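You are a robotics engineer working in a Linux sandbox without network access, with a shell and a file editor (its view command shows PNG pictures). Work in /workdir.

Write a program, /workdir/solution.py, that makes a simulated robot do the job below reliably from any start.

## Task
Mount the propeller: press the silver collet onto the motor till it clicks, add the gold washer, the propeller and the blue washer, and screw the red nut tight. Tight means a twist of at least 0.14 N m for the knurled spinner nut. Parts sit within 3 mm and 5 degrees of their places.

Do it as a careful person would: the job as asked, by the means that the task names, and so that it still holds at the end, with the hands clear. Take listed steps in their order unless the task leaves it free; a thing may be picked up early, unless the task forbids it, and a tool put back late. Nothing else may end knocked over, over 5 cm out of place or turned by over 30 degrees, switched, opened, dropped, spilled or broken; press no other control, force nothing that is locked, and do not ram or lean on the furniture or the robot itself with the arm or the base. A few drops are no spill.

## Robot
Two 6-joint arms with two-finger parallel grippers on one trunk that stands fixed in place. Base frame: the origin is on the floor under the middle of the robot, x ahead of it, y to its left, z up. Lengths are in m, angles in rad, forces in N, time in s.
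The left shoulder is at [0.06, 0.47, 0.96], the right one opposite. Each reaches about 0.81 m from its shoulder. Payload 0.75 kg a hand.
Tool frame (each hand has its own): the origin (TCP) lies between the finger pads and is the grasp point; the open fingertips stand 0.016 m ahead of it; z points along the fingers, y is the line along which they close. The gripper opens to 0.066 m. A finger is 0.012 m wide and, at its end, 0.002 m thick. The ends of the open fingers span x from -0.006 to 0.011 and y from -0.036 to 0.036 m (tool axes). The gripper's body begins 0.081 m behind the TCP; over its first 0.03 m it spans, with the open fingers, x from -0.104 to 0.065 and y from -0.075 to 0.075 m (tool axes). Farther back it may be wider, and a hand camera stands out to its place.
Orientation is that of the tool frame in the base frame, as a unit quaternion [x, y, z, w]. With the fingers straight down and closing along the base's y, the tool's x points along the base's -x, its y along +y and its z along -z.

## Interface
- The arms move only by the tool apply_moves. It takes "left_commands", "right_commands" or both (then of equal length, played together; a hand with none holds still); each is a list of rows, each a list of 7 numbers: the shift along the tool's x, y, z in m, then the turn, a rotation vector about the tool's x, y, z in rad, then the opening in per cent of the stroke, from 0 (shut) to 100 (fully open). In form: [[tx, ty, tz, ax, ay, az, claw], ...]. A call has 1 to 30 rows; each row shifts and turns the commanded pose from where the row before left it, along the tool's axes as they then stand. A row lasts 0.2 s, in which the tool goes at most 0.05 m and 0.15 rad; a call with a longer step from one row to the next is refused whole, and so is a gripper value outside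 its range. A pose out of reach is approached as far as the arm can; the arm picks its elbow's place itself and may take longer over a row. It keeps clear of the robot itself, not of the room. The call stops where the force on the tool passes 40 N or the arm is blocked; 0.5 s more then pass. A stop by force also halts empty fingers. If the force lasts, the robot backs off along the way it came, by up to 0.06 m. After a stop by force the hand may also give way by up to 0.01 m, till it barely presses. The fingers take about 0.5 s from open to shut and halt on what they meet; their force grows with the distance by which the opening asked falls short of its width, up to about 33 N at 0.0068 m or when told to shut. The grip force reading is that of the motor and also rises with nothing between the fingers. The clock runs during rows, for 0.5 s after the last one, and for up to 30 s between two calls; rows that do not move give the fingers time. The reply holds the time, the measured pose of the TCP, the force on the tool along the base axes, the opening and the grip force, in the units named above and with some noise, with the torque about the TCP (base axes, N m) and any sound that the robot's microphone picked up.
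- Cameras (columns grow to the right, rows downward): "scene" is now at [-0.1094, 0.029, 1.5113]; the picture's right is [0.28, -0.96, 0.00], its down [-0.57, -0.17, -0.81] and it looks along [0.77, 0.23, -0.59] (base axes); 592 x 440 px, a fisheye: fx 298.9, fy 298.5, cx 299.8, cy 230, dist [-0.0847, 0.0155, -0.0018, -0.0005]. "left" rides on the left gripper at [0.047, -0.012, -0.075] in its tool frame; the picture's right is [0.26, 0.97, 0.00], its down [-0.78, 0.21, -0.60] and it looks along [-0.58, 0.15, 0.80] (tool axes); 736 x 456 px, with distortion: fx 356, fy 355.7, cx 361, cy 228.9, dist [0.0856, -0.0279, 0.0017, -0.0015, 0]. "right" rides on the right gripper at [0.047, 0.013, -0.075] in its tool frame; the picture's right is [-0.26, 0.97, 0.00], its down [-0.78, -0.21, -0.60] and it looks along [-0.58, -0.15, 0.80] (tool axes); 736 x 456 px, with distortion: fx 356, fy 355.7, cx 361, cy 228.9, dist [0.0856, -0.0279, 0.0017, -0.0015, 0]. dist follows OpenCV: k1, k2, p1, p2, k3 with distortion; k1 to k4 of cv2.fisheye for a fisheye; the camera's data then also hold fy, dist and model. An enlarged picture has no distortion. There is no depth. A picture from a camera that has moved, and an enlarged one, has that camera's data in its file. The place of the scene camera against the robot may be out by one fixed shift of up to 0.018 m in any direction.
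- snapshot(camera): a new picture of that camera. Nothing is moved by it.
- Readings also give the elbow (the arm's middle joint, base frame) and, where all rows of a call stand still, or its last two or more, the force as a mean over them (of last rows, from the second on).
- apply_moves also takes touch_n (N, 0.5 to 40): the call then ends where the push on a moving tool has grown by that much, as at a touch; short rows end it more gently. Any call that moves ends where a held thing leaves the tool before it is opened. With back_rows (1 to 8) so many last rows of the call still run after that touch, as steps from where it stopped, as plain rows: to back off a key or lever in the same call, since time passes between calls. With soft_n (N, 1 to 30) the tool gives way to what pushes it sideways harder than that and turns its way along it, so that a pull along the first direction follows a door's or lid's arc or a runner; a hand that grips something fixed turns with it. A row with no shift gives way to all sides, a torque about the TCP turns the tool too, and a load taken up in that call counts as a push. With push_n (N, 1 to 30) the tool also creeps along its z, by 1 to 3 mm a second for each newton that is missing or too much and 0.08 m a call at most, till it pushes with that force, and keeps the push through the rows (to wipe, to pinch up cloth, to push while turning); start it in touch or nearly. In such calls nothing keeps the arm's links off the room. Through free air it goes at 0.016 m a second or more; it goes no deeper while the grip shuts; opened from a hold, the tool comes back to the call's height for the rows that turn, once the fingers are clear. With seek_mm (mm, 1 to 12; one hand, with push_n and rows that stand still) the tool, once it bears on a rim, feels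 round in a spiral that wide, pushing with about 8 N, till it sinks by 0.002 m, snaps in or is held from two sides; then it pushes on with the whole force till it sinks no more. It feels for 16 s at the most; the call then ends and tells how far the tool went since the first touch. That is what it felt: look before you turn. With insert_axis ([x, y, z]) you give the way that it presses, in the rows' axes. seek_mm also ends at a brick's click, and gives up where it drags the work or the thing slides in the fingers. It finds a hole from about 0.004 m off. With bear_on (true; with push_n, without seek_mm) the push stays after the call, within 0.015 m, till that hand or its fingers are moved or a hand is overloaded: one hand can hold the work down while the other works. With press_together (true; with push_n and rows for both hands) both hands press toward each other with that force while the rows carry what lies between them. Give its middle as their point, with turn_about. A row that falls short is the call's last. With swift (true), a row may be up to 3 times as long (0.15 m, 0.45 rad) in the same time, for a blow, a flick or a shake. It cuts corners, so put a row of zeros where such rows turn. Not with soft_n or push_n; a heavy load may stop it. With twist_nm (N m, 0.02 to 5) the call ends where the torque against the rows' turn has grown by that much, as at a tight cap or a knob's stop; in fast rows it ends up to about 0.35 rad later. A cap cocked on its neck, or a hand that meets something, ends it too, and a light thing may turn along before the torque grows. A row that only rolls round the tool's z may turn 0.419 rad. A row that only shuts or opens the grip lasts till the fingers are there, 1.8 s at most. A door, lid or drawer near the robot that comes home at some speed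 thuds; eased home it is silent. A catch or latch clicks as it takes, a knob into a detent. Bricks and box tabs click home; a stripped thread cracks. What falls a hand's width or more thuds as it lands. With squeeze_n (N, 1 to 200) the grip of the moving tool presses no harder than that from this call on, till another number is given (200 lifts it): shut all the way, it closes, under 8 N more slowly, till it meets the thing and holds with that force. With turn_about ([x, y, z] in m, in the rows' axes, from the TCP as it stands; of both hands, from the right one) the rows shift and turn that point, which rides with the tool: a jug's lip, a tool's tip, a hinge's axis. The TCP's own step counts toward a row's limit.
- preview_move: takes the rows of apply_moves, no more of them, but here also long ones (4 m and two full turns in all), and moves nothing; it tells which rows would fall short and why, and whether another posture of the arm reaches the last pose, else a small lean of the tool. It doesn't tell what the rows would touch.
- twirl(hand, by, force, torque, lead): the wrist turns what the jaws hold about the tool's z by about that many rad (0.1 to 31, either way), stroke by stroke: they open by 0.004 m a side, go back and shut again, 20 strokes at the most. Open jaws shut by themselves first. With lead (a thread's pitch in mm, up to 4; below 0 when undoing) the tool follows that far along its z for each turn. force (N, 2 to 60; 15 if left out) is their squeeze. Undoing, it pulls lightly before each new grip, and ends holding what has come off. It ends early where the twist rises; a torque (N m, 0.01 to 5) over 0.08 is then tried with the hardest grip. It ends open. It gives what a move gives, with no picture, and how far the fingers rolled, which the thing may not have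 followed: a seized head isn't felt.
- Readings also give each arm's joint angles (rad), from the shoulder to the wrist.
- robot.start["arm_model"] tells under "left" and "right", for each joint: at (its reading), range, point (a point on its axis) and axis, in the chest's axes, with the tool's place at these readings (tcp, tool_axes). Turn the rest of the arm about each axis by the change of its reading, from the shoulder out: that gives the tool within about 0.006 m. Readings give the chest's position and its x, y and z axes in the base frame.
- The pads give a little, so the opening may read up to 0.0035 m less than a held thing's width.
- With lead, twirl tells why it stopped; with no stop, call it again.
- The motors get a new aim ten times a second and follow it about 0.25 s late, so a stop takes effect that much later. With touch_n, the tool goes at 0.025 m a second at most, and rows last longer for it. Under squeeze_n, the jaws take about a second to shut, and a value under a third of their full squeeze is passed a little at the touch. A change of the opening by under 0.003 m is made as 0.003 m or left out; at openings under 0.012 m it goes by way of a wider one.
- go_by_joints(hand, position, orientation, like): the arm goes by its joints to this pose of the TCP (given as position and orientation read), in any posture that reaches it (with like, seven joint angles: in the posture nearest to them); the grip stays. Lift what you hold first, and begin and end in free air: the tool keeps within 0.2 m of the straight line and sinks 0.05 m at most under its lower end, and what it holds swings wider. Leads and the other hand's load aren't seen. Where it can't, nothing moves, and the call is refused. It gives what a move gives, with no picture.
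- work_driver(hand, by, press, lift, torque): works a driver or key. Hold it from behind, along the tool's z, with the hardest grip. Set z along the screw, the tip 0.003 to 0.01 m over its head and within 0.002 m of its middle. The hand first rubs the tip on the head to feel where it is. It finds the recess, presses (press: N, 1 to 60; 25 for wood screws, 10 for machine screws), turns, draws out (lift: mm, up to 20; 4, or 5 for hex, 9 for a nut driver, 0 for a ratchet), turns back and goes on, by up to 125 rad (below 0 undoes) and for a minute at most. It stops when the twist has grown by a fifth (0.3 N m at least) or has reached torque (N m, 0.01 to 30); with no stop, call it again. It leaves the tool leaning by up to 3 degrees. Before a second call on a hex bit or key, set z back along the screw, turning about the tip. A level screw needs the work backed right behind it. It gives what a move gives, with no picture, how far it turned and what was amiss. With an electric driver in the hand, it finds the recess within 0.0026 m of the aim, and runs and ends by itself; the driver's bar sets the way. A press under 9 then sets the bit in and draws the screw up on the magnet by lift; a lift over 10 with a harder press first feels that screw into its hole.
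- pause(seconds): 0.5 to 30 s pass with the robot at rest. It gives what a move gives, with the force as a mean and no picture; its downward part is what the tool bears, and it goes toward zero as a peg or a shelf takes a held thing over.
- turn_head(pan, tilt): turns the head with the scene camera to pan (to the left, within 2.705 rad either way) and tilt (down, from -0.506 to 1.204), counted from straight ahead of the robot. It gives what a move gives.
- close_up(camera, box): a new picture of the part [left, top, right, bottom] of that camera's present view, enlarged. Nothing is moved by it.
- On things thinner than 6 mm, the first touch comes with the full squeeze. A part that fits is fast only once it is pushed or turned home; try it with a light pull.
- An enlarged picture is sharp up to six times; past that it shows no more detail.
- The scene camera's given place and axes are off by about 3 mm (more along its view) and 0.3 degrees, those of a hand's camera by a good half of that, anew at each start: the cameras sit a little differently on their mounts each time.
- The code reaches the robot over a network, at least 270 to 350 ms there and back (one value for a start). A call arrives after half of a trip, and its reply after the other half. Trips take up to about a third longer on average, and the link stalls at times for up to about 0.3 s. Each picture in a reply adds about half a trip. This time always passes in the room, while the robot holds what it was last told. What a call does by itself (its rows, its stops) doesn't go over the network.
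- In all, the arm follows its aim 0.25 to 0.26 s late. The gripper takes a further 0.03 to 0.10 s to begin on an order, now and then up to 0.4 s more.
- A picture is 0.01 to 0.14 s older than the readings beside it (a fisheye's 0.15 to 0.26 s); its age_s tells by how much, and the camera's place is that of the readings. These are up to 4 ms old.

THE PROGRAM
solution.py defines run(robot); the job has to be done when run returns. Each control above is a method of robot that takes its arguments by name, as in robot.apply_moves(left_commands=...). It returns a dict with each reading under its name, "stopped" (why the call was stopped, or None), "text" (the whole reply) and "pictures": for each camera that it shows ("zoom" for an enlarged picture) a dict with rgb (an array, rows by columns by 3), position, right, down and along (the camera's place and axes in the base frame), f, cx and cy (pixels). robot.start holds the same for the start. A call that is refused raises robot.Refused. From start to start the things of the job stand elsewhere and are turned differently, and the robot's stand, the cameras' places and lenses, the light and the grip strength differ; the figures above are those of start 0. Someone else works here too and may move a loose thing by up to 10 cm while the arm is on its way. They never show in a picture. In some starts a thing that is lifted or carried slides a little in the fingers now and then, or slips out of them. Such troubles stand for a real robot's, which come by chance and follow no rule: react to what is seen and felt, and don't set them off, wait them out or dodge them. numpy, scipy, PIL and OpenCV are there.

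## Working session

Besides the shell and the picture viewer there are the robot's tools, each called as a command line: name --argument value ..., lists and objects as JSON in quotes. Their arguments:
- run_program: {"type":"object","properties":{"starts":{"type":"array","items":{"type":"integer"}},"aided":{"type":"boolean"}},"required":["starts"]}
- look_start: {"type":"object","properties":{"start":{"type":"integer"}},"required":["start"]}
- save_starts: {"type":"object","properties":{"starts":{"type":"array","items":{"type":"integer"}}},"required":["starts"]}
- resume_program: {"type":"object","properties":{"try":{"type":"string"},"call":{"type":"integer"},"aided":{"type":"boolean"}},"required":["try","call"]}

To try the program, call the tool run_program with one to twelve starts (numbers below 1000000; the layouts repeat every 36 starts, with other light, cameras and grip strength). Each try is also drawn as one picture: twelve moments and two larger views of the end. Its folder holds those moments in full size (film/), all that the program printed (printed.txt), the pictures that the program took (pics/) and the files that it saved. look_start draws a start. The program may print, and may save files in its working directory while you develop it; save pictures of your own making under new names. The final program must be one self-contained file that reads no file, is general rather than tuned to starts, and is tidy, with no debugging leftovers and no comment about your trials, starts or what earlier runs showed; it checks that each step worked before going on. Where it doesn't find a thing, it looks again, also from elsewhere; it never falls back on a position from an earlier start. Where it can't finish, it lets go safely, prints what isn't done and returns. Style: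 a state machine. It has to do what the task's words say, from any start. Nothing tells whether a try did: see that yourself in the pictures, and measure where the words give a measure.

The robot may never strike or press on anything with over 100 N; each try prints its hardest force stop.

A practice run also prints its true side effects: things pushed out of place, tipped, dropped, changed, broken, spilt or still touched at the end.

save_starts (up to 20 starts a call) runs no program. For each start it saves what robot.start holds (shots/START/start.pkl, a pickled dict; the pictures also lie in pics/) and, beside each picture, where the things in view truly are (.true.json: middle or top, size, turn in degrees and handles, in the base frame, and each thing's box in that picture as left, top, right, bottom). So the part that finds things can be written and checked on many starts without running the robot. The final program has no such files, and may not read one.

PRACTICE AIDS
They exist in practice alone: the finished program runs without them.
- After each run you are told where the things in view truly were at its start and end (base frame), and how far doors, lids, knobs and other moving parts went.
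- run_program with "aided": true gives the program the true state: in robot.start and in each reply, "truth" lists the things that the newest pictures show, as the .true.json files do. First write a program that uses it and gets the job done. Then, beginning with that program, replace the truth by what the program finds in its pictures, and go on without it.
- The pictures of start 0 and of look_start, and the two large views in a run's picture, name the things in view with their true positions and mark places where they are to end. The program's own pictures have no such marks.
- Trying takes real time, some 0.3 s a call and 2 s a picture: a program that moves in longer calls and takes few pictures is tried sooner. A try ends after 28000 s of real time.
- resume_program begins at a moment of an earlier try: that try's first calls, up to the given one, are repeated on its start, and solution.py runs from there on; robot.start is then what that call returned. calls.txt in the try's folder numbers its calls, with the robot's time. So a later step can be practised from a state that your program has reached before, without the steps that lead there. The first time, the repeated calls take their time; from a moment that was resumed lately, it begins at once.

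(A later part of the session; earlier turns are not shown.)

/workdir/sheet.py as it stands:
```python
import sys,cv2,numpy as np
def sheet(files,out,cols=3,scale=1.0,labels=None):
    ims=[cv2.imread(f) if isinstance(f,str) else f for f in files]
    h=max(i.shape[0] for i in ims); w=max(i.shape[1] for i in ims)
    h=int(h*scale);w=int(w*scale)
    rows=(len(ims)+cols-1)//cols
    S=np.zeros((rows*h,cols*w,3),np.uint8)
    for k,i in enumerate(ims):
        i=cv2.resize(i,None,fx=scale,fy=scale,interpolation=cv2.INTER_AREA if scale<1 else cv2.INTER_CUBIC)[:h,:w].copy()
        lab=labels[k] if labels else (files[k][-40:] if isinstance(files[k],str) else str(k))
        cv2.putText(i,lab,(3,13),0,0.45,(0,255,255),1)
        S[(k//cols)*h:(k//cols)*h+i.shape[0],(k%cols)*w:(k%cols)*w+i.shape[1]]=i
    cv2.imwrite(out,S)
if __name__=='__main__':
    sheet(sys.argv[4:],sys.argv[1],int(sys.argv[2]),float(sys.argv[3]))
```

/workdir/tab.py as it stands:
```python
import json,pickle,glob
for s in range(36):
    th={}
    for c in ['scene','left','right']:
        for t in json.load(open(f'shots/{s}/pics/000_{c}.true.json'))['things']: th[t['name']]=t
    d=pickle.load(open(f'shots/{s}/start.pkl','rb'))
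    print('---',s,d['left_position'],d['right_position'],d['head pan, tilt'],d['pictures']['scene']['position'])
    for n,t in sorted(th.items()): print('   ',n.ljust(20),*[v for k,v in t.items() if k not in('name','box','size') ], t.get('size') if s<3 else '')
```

View /workdir/v/a.png

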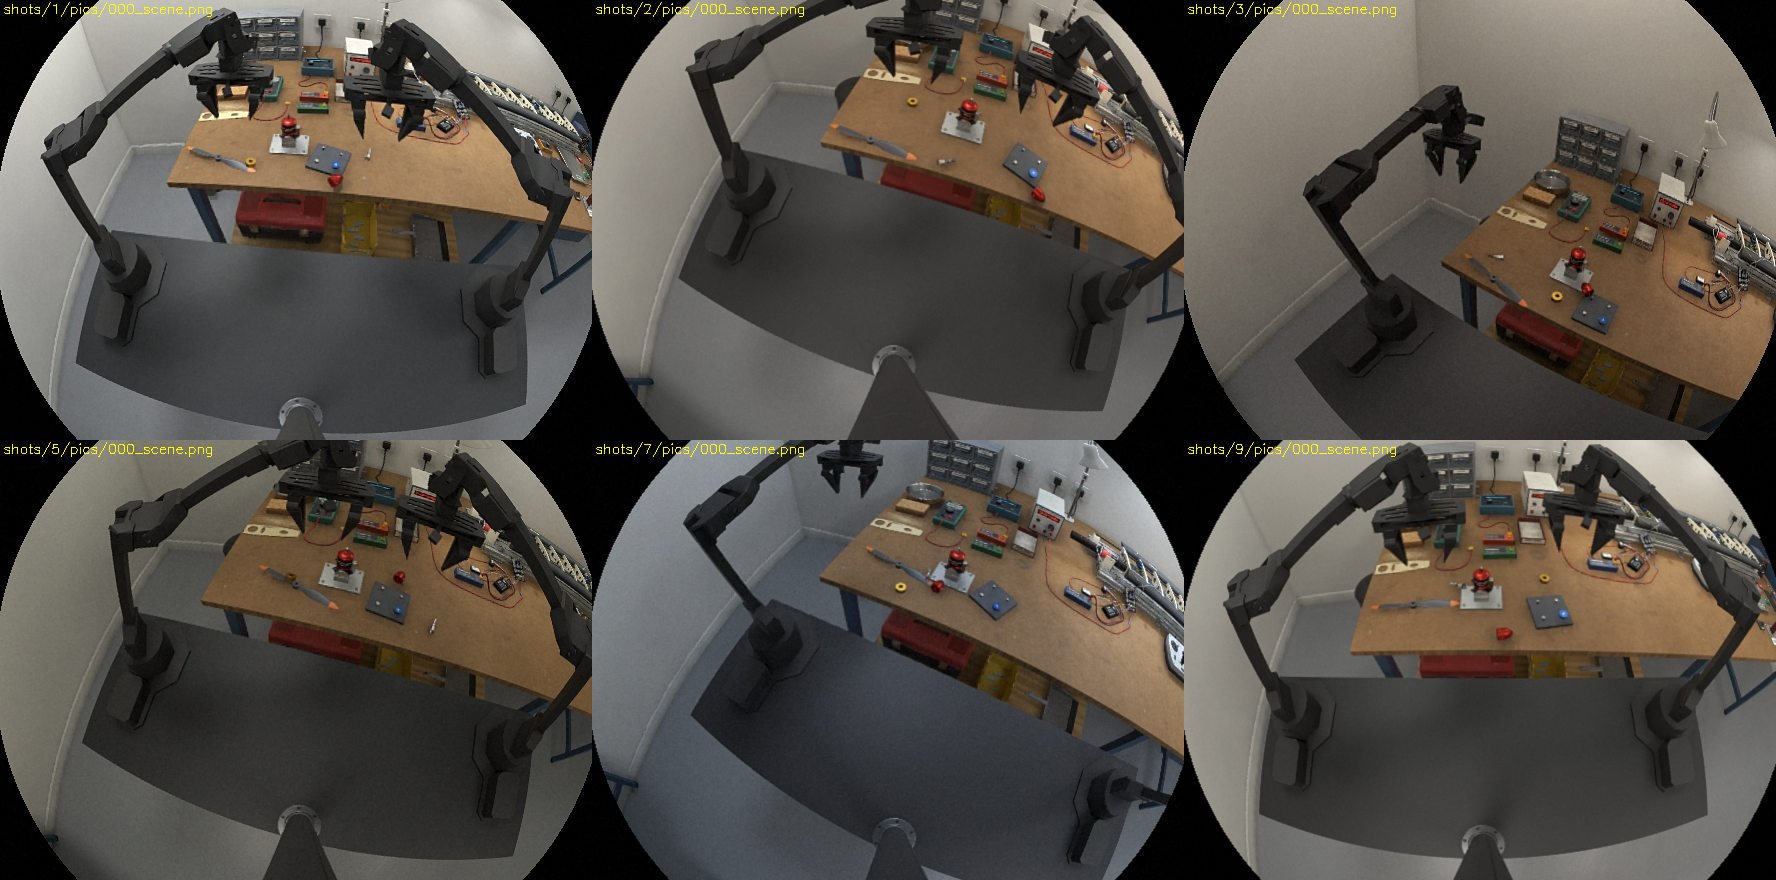

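View /workdir/v/b.png

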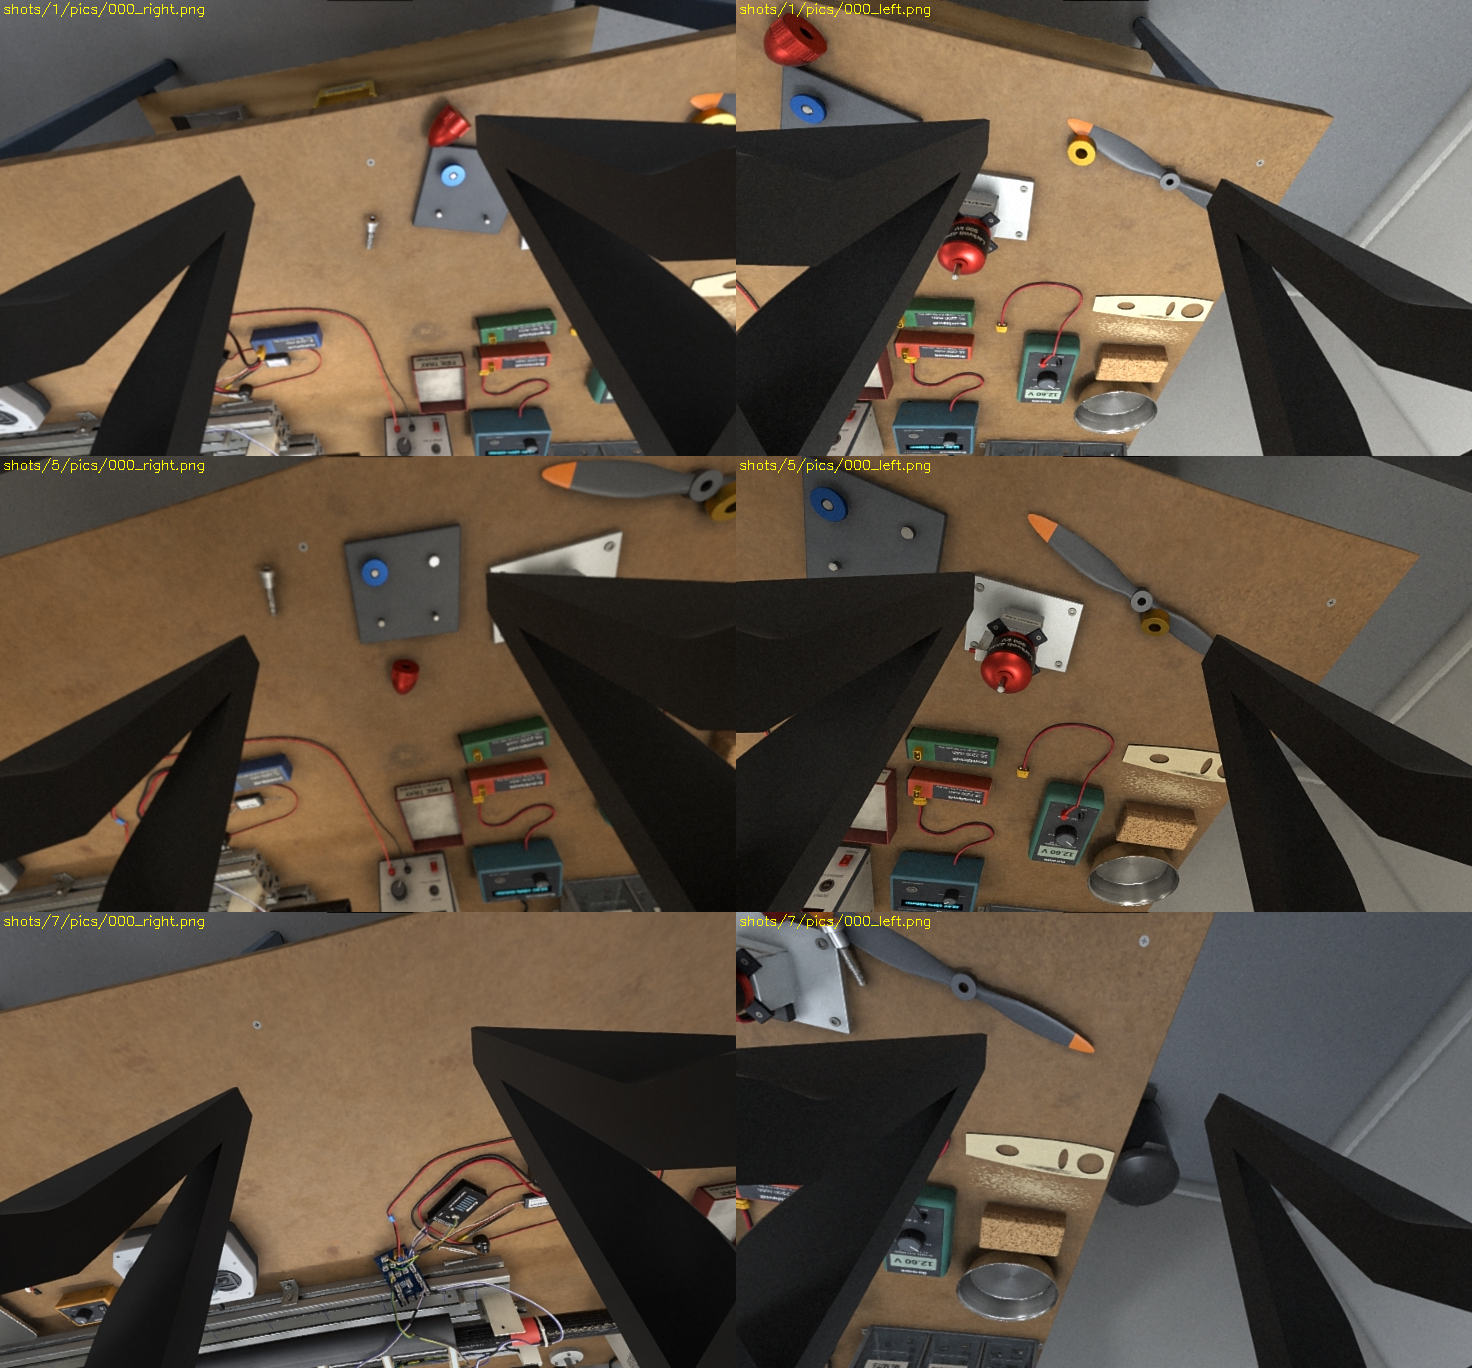

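```bash
cd /workdir; cat > solution.py <<'E'
import numpy as np, os, sys, pickle, time
from scipy.spatial.transform import Rotation as Rot
def pose(r,h): return np.array(r[h+'_position']), Rot.from_quat(r[h+'_orientation']).as_matrix()
def rows_to(p0,R0,p1,R1,claw,step=0.04,astep=0.13):
    rv=Rot.from_matrix(R0.T@R1).as_rotvec()
    n=int(max(1,np.ceil(np.linalg.norm(p1-p0)/step),np.ceil(np.linalg.norm(rv)/astep)))
    rows=[];R=R0
    for i in range(n):
        rows.append([*(R.T@((p1-p0)/n)),*(rv/n),claw]); R=R@Rot.from_rotvec(rv/n).as_matrix()
    return [[float(x) for x in r] for r in rows]
DOWN=np.array([[-1,0,0],[0,1,0],[0,0,-1.]])
def run(robot):
    print(os.getcwd(), os.listdir('.'), os.path.exists('/workdir/tab.py'), dir(robot))
    r=robot.start
    print(r.get('truth'))
    cmd={h:pose(r,h) for h in('left','right')}
    def go(h,p,R,claw=100):
        rows=rows_to(*cmd[h],np.array(p),R,claw)
        r=robot.apply_moves(**{h+'_commands':rows})
        cmd[h]=(np.array(p),R)
        pm,Rm=pose(r,h)
        print(h,'cmd',p,'err',(pm-p).round(4),Rot.from_matrix(Rm@R.T).as_rotvec().round(4),r['clock'],list(r['pictures']), r[h+'_ft_force'])
        return r
    r=go('left',[0.40,0.22,1.0],DOWN)
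    print(r['text']); print([k for k in r])
    r=robot.snapshot(camera='left'); print(r['text']); print(r.get('truth'))
    r=robot.close_up(camera='left',box=[250,100,490,260]); print(r['text']); print({k:(v if k!='rgb' else v.shape) for k,v in r['pictures']['zoom'].items()})
    r=go('right',[0.42,-0.17,0.98],DOWN)
    r=robot.snapshot(camera='right')
    r=robot.close_up(camera='right',box=[250,100,490,260])
    r=go('right',[0.42,-0.09,0.98],DOWN)
    r=robot.snapshot(camera='right')
    r=go('right',[0.42,-0.09,1.1],DOWN)
    r=go('right',[0.30,-0.3,1.1],DOWN)
    r=go('left',[0.40,0.22,1.1],DOWN)
    r=go('left',[0.30,0.4,1.1],DOWN)
    r=robot.turn_head(pan=0.1,tilt=0.85); print(r['text'])
    r=robot.snapshot(camera='scene')
    r=robot.close_up(camera='scene',box=[250,180,350,255]); print({k:(v if k!='rgb' else v.shape) for k,v in r['pictures']['zoom'].items()})
    r=robot.close_up(camera='scene',box=[180,140,420,320])
    print(robot.preview_move(left_commands=[[0,0,0,0,1.2,0,100]])['text'])
    print(robot.pause(seconds=0.5)['text'])
E
```

```text
(no output)
```

run_program --starts '[0]' --aided true

```text
start 0: the program ran to its end; ended at 20 s after 18 calls; force stops 0; side effects: none; picture: runs/004_start0/film.png
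truly, at the start (base frame, m): drive washer middle [0.502, 0.175, 0.867], turned 157.0 degrees; propeller middle [0.403, 0.21, 0.866], turned -94.0 degrees; prop washer middle [0.416, -0.102, 0.881], turned -70.0 degrees; collet middle [0.455, 0.23, 0.866], turned 167.0 degrees; knurled spinner nut middle [0.458, -0.183, 0.875], turned -91.0 degrees; peg block middle [0.432, -0.067, 0.872], turned -70.0 degrees
truly, at the end (base frame, m): drive washer middle [0.502, 0.175, 0.867], turned 157.0 degrees; propeller middle [0.403, 0.21, 0.866], turned -94.0 degrees; prop washer middle [0.416, -0.102, 0.881], turned -70.0 degrees; collet middle [0.455, 0.23, 0.866], turned 167.0 degrees; knurled spinner nut middle [0.458, -0.183, 0.875], turned -91.0 degrees; peg block middle [0.432, -0.067, 0.872], turned -70.0 degrees; battery plug middle [0.666, -0.374, 0.894], turned -90.0 degrees; flight battery middle [0.666, -0.338, 0.876], turned -90.0 degrees; spare wing rib middle [0.65, 0.305, 0.862], turned -87.0 degrees
truly, parts that move: multimeter dial turns from -50 (shut) to 50 (open) degrees: -50 at the start, -50 to -50 on the way, -50 at the end
6 0.004] 7.1 [] [-5.4, -4.6, -3.0]
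right cmd [0.42, -0.09, 1.1] err [-0.0005  0.0012 -0.0338] [0.008 0.    0.002] 9.2 [] [-3.1, -2.6, -1.0]
right cmd [0.3, -0.3, 1.1] err [-0.0003  0.0013 -0.0362] [ 0.002  0.008 -0.002] 11.7 [] [2.2, 2.5, 2.0]
left cmd [0.4, 0.22, 1.1] err [-0.0009  0.0001 -0.0006] [-0.002  0.     0.002] 13.2 [] [-5.1, 3.2, -2.4]
left cmd [0.3, 0.4, 1.1] err [ 0.0002 -0.0006 -0.001 ] [-0.006  0.002  0.004] 15.2 [] [2.9, -1.7, 1.5]
clock: 16.7
left_position: [0.2995, 0.3996, 1.0983]
left_orientation: [-0.001, 1.0, -0.003, -0.002]
left_ft_force: [3.8, -1.3, 1.9]
left_wrist_torque: [-0.01, -0.04, -0.02]
left_gripper_width: 0.0659
left_finger_force: 0.0
left_joint angles: [0.281, -0.353, 0.0, 1.803, 0.007, 1.693, 0.283]
left_elbow: [0.0142, 0.4829, 1.262]
right_position: [0.298, -0.2995, 1.0629]
right_orientation: [0.001, 1.0, 0.001, -0.004]
right_ft_force: [2.9, 2.1, 1.9]
right_wrist_torque: [-0.09, 0.04, -0.01]
right_gripper_width: 0.0659
right_finger_force: 0.0
right_joint angles: [0.616, -0.215, 0.0, 1.796, 0.007, 1.567, 0.618]
right_elbow: [0.0549, -0.473, 1.2661]
chest position: [-0.0, 0.0, 0.96]
chest axes: [[1.0, 0.0, 0.0], [0.0, 1.0, 0.0], [0.0, 0.0, 1.0]]
head pan, tilt: [0.098, 0.848]
{'position': array([-0.1173,  0.0088,  1.4905]), 'right': array([ 0.0981, -0.9952,  0.    ]), 'down': array([-0.7466, -0.0736, -0.6612]), 'along': array([ 0.658 ,  0.0648, -0.7502]), 'f': 1725.8, 'cx': 294.6, 'cy': 370.7, 'age_s': 0.208, 'rgb': (592, 592, 3)}
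left hand would fall short: row 1 (row 1: joint 5 at its end (1 is at the shoulder); short by 0.001 m and 0.576 rad; no clear posture reaches the last pose from here)
clock: 19.7
left_position: [0.2992, 0.3998, 1.0981]
left_orientation: [-0.001, 1.0, -0.003, -0.002]
left_ft_force: [3.3, -0.7, 1.6]
left_mean force: [2.74, -1.07, 1.5]
left_wrist_torque: [0.02, -0.04, 0.04]
left_gripper_width: 0.0659
left_finger_force: 0.0
left_joint angles: [0.279, -0.354, 0.0, 1.805, 0.007, 1.693, 0.283]
left_elbow: [0.0142, 0.4829, 1.262]
right_position: [0.2979, -0.2996, 1.0628]
right_orientation: [0.001, 1.0, 0.001, -0.004]
right_ft_force: [2.8, 1.4, 0.7]
right_mean force: [2.44, 1.82, 1.2]
right_wrist_torque: [-0.06, 0.04, 0.0]
right_gripper_width: 0.0659
right_finger_force: 0.0
right_joint angles: [0.616, -0.215, 0.0, 1.796, 0.007, 1.567, 0.618]
right_elbow: [0.0549, -0.473, 1.2661]
chest position: [-0.0, 0.0, 0.96]
chest axes: [[1.0, 0.0, 0.0], [0.0, 1.0, 0.0], [0.0, 0.0, 1.0]]
head pan, tilt: [0.098, 0.848]
```

```bash
cd /workdir/runs/004_start0; ls -R . | head -80; cat calls.txt; head -c 7000 printed.txt
```

```text
.:
calls.txt
film
film.png
pics
printed.txt
solution.py

./film:
00_0s.png
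01_0s.png
02_5s.png
03_5s.png
04_5s.png
05_12s.png
06_12s.png
07_17s.png
08_17s.png
09_17s.png
10_20s.png
11_20s.png

./pics:
000_left.json
000_left.png
000_right.json
000_right.png
000_scene.json
000_scene.png
002_left.json
002_left.png
003_zoom.json
003_zoom.png
005_right.json
005_right.png
007_zoom.json
007_zoom.png
009_right.json
009_right.png
016_scene.json
016_scene.png
017_zoom.json
017_zoom.png
018_zoom.json
018_zoom.png
1 1.7 s apply_moves
2 2.0 s snapshot
3 2.5 s close_up
4 4.8 s apply_moves
5 5.1 s snapshot
6 5.6 s close_up
7 7.1 s apply_moves
8 7.5 s snapshot
9 9.2 s apply_moves
10 11.7 s apply_moves
11 13.2 s apply_moves
12 15.2 s apply_moves
13 16.7 s turn_head
14 17.0 s snapshot
15 17.5 s close_up
16 18.0 s close_up
17 18.4 s preview_move
18 19.7 s pause
/workdir/runs/004_start0 ['.link', 'solution.py', 'printed.txt', 'pics'] True ['Refused', '__class__', '__delattr__', '__dict__', '__dir__', '__doc__', '__eq__', '__firstlineno__', '__format__', '__ge__', '__getattr__', '__getattribute__', '__getstate__', '__gt__', '__hash__', '__init__', '__init_subclass__', '__le__', '__lt__', '__module__', '__ne__', '__new__', '__reduce__', '__reduce_ex__', '__repr__', '__setattr__', '__sizeof__', '__static_attributes__', '__str__', '__subclasshook__', '__weakref__', '_answer', '_n', 'start']
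[{'name': 'drive washer', 'centre': [0.502, 0.175, 0.867], 'size': [0.028, 0.028, 0.013], 'yaw': 157.0, 'tilt': 0, 'foot_top_z': [0.86, 0.873]}, {'name': 'propeller', 'centre': [0.403, 0.21, 0.866], 'size': [0.254, 0.024, 0.012], 'yaw': -94.0, 'tilt': 0, 'foot_top_z': [0.86, 0.872]}, {'name': 'prop washer', 'centre': [0.416, -0.102, 0.881], 'size': [0.024, 0.024, 0.005], 'yaw': -70.0, 'tilt': 0, 'foot_top_z': [0.879, 0.884]}, {'name': 'collet', 'centre': [0.455, 0.23, 0.866], 'size': [0.017, 0.017, 0.048], 'yaw': 167.0, 'tilt': 96, 'foot_top_z': [0.853, 0.879]}, {'name': 'knurled spinner nut', 'centre': [0.458, -0.183, 0.875], 'size': [0.03, 0.03, 0.039], 'yaw': -91.0, 'tilt': 90, 'foot_top_z': [0.86, 0.89]}, {'name': 'peg block', 'centre': [0.432, -0.067, 0.872], 'size': [0.104, 0.104, 0.025], 'yaw': -70.0, 'tilt': 0, 'foot_top_z': [0.86, 0.885]}]
left cmd [0.4, 0.22, 1.0] err [ 0.0003 -0.0031  0.0031] [-0.004 -0.004  0.004] 1.7 [] [-0.6, -0.1, 1.6]
clock: 1.7
left_position: [0.4003, 0.2169, 1.0031]
left_orientation: [-0.002, 1.0, -0.002, 0.002]
left_ft_force: [-0.6, -0.1, 1.6]
left_wrist_torque: [0.11, 0.13, -0.01]
left_gripper_width: 0.0659
left_finger_force: 0.2
left_joint angles: [0.639, 0.225, 0.0, 1.466, 0.002, 1.445, 0.642]
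left_elbow: [0.1599, 0.3949, 1.2388]
right_position: [0.2822, -0.0631, 1.1306]
right_orientation: [-0.002, 1.0, -0.006, -0.004]
right_ft_force: [2.9, 4.6, 3.6]
right_wrist_torque: [-0.05, 0.02, 0.0]
right_gripper_width: 0.0659
right_finger_force: 0.1
right_joint angles: [1.072, 0.524, 0.0, 0.56, 0.0, 2.072, 1.066]
right_elbow: [0.1569, -0.293, 1.19]
left joints allow a turn about the tool's z of: [3.665, -2.269]
chest position: [-0.0, 0.0, 0.96]
chest axes: [[1.0, 0.0, 0.0], [0.0, 1.0, 0.0], [0.0, 0.0, 1.0]]
head pan, tilt: [0.288, 0.634]
['stopped', 'text', 'clock', 'left_position', 'left_orientation', 'left_ft_force', 'left_wrist_torque', 'left_gripper_width', 'left_finger_force', 'left_joint angles', 'left_elbow', 'right_position', 'right_orientation', 'right_ft_force', 'right_wrist_torque', 'right_gripper_width', 'right_finger_force', 'right_joint angles', 'right_elbow', "left joints allow a turn about the tool's z of", 'chest position', 'chest axes', 'head pan, tilt', 'truth', 'pictures']
taken
[{'name': 'drive washer', 'centre': [0.502, 0.175, 0.867], 'size': [0.028, 0.028, 0.013], 'yaw': 157.0, 'tilt': 0, 'foot_top_z': [0.86, 0.873]}, {'name': 'propeller', 'centre': [0.403, 0.21, 0.866], 'size': [0.254, 0.024, 0.012], 'yaw': -94.0, 'tilt': 0, 'foot_top_z': [0.86, 0.872]}, {'name': 'prop washer', 'centre': [0.416, -0.102, 0.881], 'size': [0.024, 0.024, 0.005], 'yaw': -70.0, 'tilt': 0, 'foot_top_z': [0.879, 0.884]}, {'name': 'collet', 'centre': [0.455, 0.23, 0.866], 'size': [0.017, 0.017, 0.048], 'yaw': 167.0, 'tilt': 96, 'foot_top_z': [0.853, 0.879]}, {'name': 'knurled spinner nut', 'centre': [0.458, -0.183, 0.875], 'size': [0.03, 0.03, 0.039], 'yaw': -91.0, 'tilt': 90, 'foot_top_z': [0.86, 0.89]}, {'name': 'spare wing rib', 'centre': [0.65, 0.305, 0.862], 'size':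 [0.176, 0.053, 0.003], 'yaw': -87.0, 'tilt': 0, 'foot_top_z': [0.86, 0.863]}, {'name': 'multimeter lead', 'centre': [0.665, 0.147, 0.868], 'corners': [[0.73, 0.17, 0.9], [0.634, 0.191, 0.862], [0.633, 0.116, 0.862], [0.714, 0.09, 0.864]], 'top_z': 0.9}, {'name': 'peg block', 'centre': [0.432, -0.067, 0.872], 'size': [0.104, 0.104, 0.025], 'yaw': -70.0, 'tilt': 0, 'foot_top_z': [0.86, 0.885]}, {'name': 'multimeter plug', 'centre': [0.723, 0.09, 0.864], 'size': [0.008, 0.016, 0.016], 'yaw': 21.0, 'tilt': 90, 'foot_top_z': [0.86, 0.868]}, {'name': 'flight battery', 'centre': [0.69, 0.0, 0.876], 'size': [0.104, 0.034, 0.032], 'yaw': -86.0, 'tilt': 0, 'foot_top_z': [0.86, 0.892]}, {'name': 'sanding block', 'centre': [0.778, 0.305, 0.875], 'size': [0.11, 0.062, 0.03], 'yaw': -88.0, 'tilt': 0, 'foot_top_z': [0.86, 0.89]}, {'name': 'multimeter dial', 'centre': [0.796, 0.17, 0.902], 'handles': [[0.796, 0.17, 0.903]], 'moves': 'turns', 'axis': [0.0, 0.0, -1.0], 'pivot': [0.796, 0.17, 0.894], 'now': -50.0, 'shut_open': [-50.0, 50.0]}, {'name': 'multimeter', 'centre': [0.81, 0.17, 0.882], 'size': [0.084, 0.16, 0.044], 'yaw': -90.0, 'tilt': 0, 'foot_top_z': [0.86, 0.904]}, {'name': 'flight battery', 'centre': [0.765, 0.0, 0.876], 'size': [0.104, 0.034, 0.032], 'yaw': -90.0, 'tilt': 0, 'foot_top_z': [0.86, 0.892]}]
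2.86 times; it has an f, cx and cy of its own
{'position': array([0.353 , 0.2053, 1.0777]), 'right': array([-0.2608,  0.9654, -0.0053]), 'down': array([0.7727, 0.212 , 0.5983]), 'along': array([ 0.5787,  0.152 , -0.8012]), 'f': 1017.4, 'cx': 342.4, 'cy': 365.4, 'age_s': 0.025, 'rgb': (454, 736, 3)}
right cmd [0.42, -0.17, 0.98] err [ 0.0018 -0.0019  0.0027] [ 0.006 -0.002 -0.006] 4.8 [] [0.8, -0.1, 2.6]
right cmd [0.42, -0.09, 0.98] err [-0.0024 -0.0006 -0.0009] [0.002 0.006 0.004] 7.1 [] [-5.4, -4.6, -3.0]
right cmd [0.42, -0.09, 1.1] err [-0.0005  0.0012 -0.0338] [0.008 0.    0.002] 9.2 [] [-3.1, -2.6, -1.0]
right cmd [0.3, -0.3, 1.1] err [-0.0003  0.0013 -0.0362] [ 0.002  0.008 -0.002] 11.7 [] [2.2, 2.5, 2.0]
left cmd [0.4, 0.22, 1.1] err [-0.0009  0.0001 -0.0006] [-0.002  0.     0.002] 13.2 [] [-5.1, 3.2, -2.4]
left cmd [0.3, 0.4, 1.1] err [ 0.0002 -0.0006 -0.001 ] [-0.006  0.002  0.004] 15.2 [] [2.9, -1.7, 1.5]
clock: 16.7
left_position: [0.2995, 0.3996, 1.0983]
left_orientation: [-0.001, 1.0, -0.003, -0.002]
left_ft_force: [3.8, -1.3, 1.9]
left_wrist_torque: [-0.01, -0.04, -0.02]
left_gripper_width: 0.0659
left_finger_force: 0.0
left_joint angles: [0.281, -0.353, 0.0, 1.803, 0.007, 1.693, 0.283]
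left_elbow: [0.0142, 0.4829, 1.262]
right_position: [0.298, -0.2995, 1.0629]
right_orientation: [0.001, 1.0, 0.001, -0.004]
right_ft_force: [2.9, 2.1, 1.9]
right_wrist_torque: [-0.09, 0.04, -0.01]
right_gripper_width: 0.0659
right_finger_force: 0.0
right_joint angles: [0.616, -0.215, 0.0, 1.796, 0.007, 1.567, 0.618]
right_elbow: [0.0549, -0.473, 1.2661]
chest position: [-0.0, 0.0, 0.96]
chest axes: [[1.0, 0.0, 0.0], [0.0, 1.0, 0.0], [0.0, 0.0, 1.0]]
head pan, tilt: [0.098, 0.848]
{'position': array([-0.1173,  0.0088,  1.4905]), 'right': array([ 0.0981, -0.9952,  0.    ]), 'down': array([-0.7466, -0.0736, -0.6612]), 'along': array([ 0.658 ,  0.0648, -0.7502]), 'f': 1725.8, 'cx': 294.6, 'cy': 370.7, 'age_s': 0.208, 'rgb': (592, 592, 3)}
left hand would fall short: row 1 (row 1: joint 5 at its end (1 is at the shoulder); short by 0.001 m and 0.576 rad; no cle
```

View /workdir/runs/004_start0/film.png

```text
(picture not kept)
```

```bash
cd /workdir; python3 sheet.py v/a.png 2 1 runs/004_start0/pics/{002_left,003_zoom,005_right,007_zoom,017_zoom,018_zoom}.png
```

```text
(no output)
```

View /workdir/v/a.png

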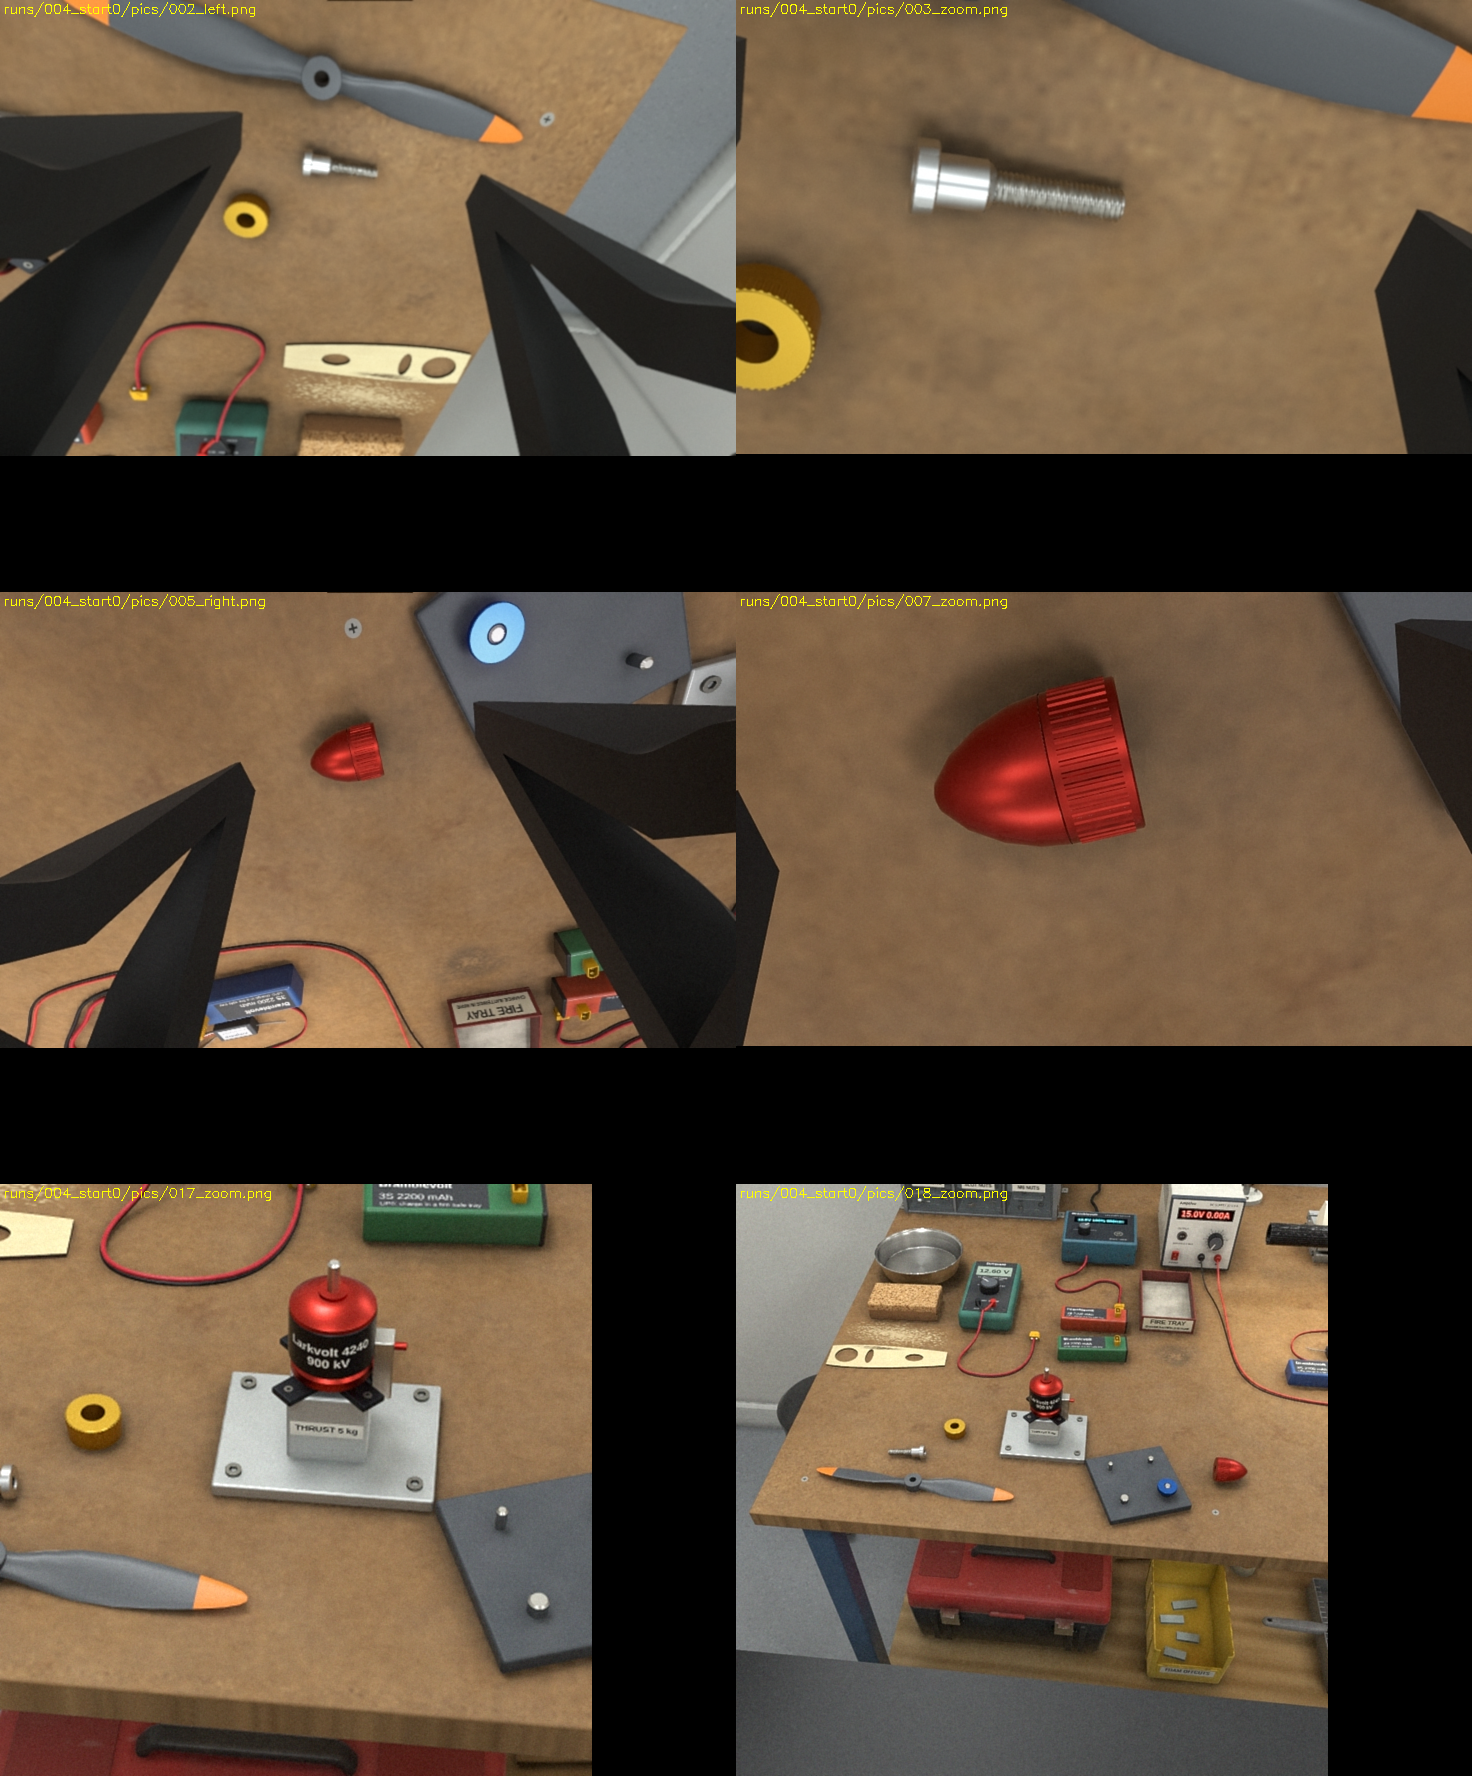

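```bash
cd /workdir; mkdir -p dev; cat > dev/base.py <<'E'
import numpy as np, pickle, cv2
from scipy.spatial.transform import Rotation as Rot
DOWN=np.array([[-1,0,0],[0,1,0],[0,0,-1.]])
def rv(v): return Rot.from_rotvec(v).as_matrix()
def lg(R): return Rot.from_matrix(R).as_rotvec()
def Rz(a): return rv([0,0,a])
def pose(r,h): return np.array(r[h+'_position']), Rot.from_quat(r[h+'_orientation']).as_matrix()
class Kin:
    def __init__(s,start,h):
        m=start['arm_model'][h]; k=[0,1,3,4,5,6]
        s.at=np.array(m['at'])[k]; s.rng=np.array(m['range'])[k]; s.pt=np.array(m['point'])[k]+start['chest position']
        s.ax=np.array(m['axis'])[k]; s.ax/=np.linalg.norm(s.ax,axis=1)[:,None]
        s.p0=np.array(m['tcp'])+start['chest position']; s.R0=Rot.from_matrix(np.array(m['tool_axes']).T).as_matrix()
    def fk(s,q,full=False):
        R=np.eye(3);t=np.zeros(3);P=[];A=[]
        for i in range(6):
            P.append(R@s.pt[i]+t);A.append(R@s.ax[i])
            Ri=rv(s.ax[i]*(q[i]-s.at[i])); t=t+R@(s.pt[i]-Ri@s.pt[i]); R=R@Ri
        p=R@s.p0+t
        if full: return p,R@s.R0,np.array(P),np.array(A)
        return p,R@s.R0
    def jac(s,q):
        p,R,P,A=s.fk(q,True); return np.vstack([np.cross(A,p-P).T,A.T])
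    def ik(s,p,R,q):
        q=np.array(q,float)
        for _ in range(40):
            pp,RR=s.fk(q); e=np.r_[p-pp,lg(R@RR.T)]
            if np.abs(e).max()<1e-5: return q
            J=s.jac(q); d=np.linalg.solve(J.T@J+1e-5*np.eye(6),J.T@e); q+=d*min(1,0.4/np.abs(d).max())
        return None
    def margin(s,q): return min((q-s.rng[:,0]).min(),(s.rng[:,1]-q).min())
def joints(r,h): return np.array(r[h+'_joint angles'])[[0,1,3,4,5,6]]
def rows_to(p0,R0,p1,R1,claw,step=0.04,astep=0.13):
    v=lg(R0.T@R1)
    n=int(max(1,np.ceil(np.linalg.norm(p1-p0)/step),np.ceil(np.linalg.norm(v)/astep)))
    rows=[];R=R0
    for i in range(n):
        rows.append([*(R.T@((p1-p0)/n)),*(v/n),claw]); R=R@rv(v/n)
    return [[float(x) for x in r] for r in rows]
class Bot:
    def __init__(s,robot):
        s.robot=robot; s.r=robot.start; s.kin={h:Kin(s.r,h) for h in('left','right')} if 'arm_model' in s.r else None
        s.cmd={h:pose(s.r,h) for h in('left','right')}; s.log=[]; s.claw={'left':100,'right':100}
    def path_ok(s,h,p,R):
        p0,R0=s.cmd[h]; q=joints(s.r,h); v=lg(R0.T@R)
        for t in np.linspace(0,1,12)[1:]:
            q=s.kin[h].ik(p0+t*(p-p0),R0@rv(v*t),q)
            if q is None or s.kin[h].margin(q)<0.05: return False
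        return True
    def go(s,h,p,R,claw=None,step=0.04,still=0,**kw):
        p=np.array(p,float)
        if claw is not None: s.claw[h]=claw
        rows=rows_to(*s.cmd[h],p,R,s.claw[h],step)+[[0,0,0,0,0,0,s.claw[h]]]*still
        for i in range(0,len(rows),30): r=s.robot.apply_moves(**{h+'_commands':rows[i:i+30]},**kw)
        s.cmd[h]=(p,R); s.r=r
        pm,Rm=pose(r,h)
        print(h,'cmd',p.round(4),'err',((pm-p)*1e3).round(1),np.degrees(lg(Rm@R.T)).round(1),r['clock'],r[h+'_ft_force'],r[h+'_gripper_width'],r['stopped'] or '')
        return r
    def snap(s,c,tag=None,box=None):
        r=s.robot.snapshot(camera=c) if box is None else s.robot.close_up(camera=c,box=[int(b) for b in box])
        pic=list(r['pictures'].values())[0]
        s.log.append(dict(cam=c,tag=tag,pic=pic,r={k:v for k,v in s.r.items() if k!='pictures'},truth=r.get('truth'),cmd=s.cmd.get(c),box=box))
        return pic
    def save(s): pickle.dump(dict(start=s.robot.start,log=s.log),open('log.pkl','wb'))
E
cat > solution.py <<'E'
import sys; sys.path.insert(0,'/workdir/dev')
from base import *
def run(robot):
    b=Bot(robot); rng=np.random.default_rng(1)
    b.go('left',[0.30,0.45,1.12],DOWN); b.go('right',[0.30,-0.45,1.12],DOWN)
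    b.r=robot.turn_head(pan=0.1,tilt=0.85); robot.pause(seconds=0.5)
    b.snap('scene')
    for x in (170,260,350):
        for y in (150,240): b.snap('scene',box=[x,y,x+98,y+98])
    for h,sg in(('left',1),('right',-1)):
        n=0
        while n<22:
            c=np.array([rng.uniform(0.38,0.55),0.05+sg*rng.uniform(-0.05,0.25),rng.uniform(1.03,1.07)])
            az=rng.uniform(-np.pi,np.pi); lean=rng.choice([0,0,0.4,0.8]); yaw=rng.uniform(-2.2,2.2)
            R=rv(lean*np.array([np.cos(az),np.sin(az),0]))@Rz(yaw)@DOWN
            cam=c+R@[0.047,0,-0.075]; al=R@[-0.58,0,0.8]
            if al[2]>-0.6: continue
            hit=cam+al*(0.86-cam[2])/al[2]
            if not(0.4<hit[0]<0.65 and -0.25<hit[1]<0.3): continue
            if not b.path_ok(h,c,R): continue
            b.go(h,c,R,still=1); b.snap(h,'rand'); n+=1
        for k in range(8):
            if b.path_ok(h,np.array([0.45,0.05,1.04]),DOWN): break
            q=joints(b.r,h); q[5]*=0.6; q[3]*=0.6; b.go(h,*b.kin[h].fk(q))
        c=np.array([0.45,0.05,1.04]); b.go(h,c,DOWN)
        for d in ([0.03,0,0],[-0.03,0,0],[0,0.03,0],[0,-0.03,0],[0,0,0.03],[0,0,-0.02]):
            b.go(h,c+d,DOWN); b.go(h,c,DOWN,still=1); b.snap(h,'back')
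        for a in (0.3,-0.3):
            b.go(h,c,Rz(a)@DOWN); b.go(h,c,DOWN,still=1); b.snap(h,'back')
        b.go(h,[0.3,sg*0.45,1.12],DOWN)
    b.save()
E
```

```text
(no output)
```

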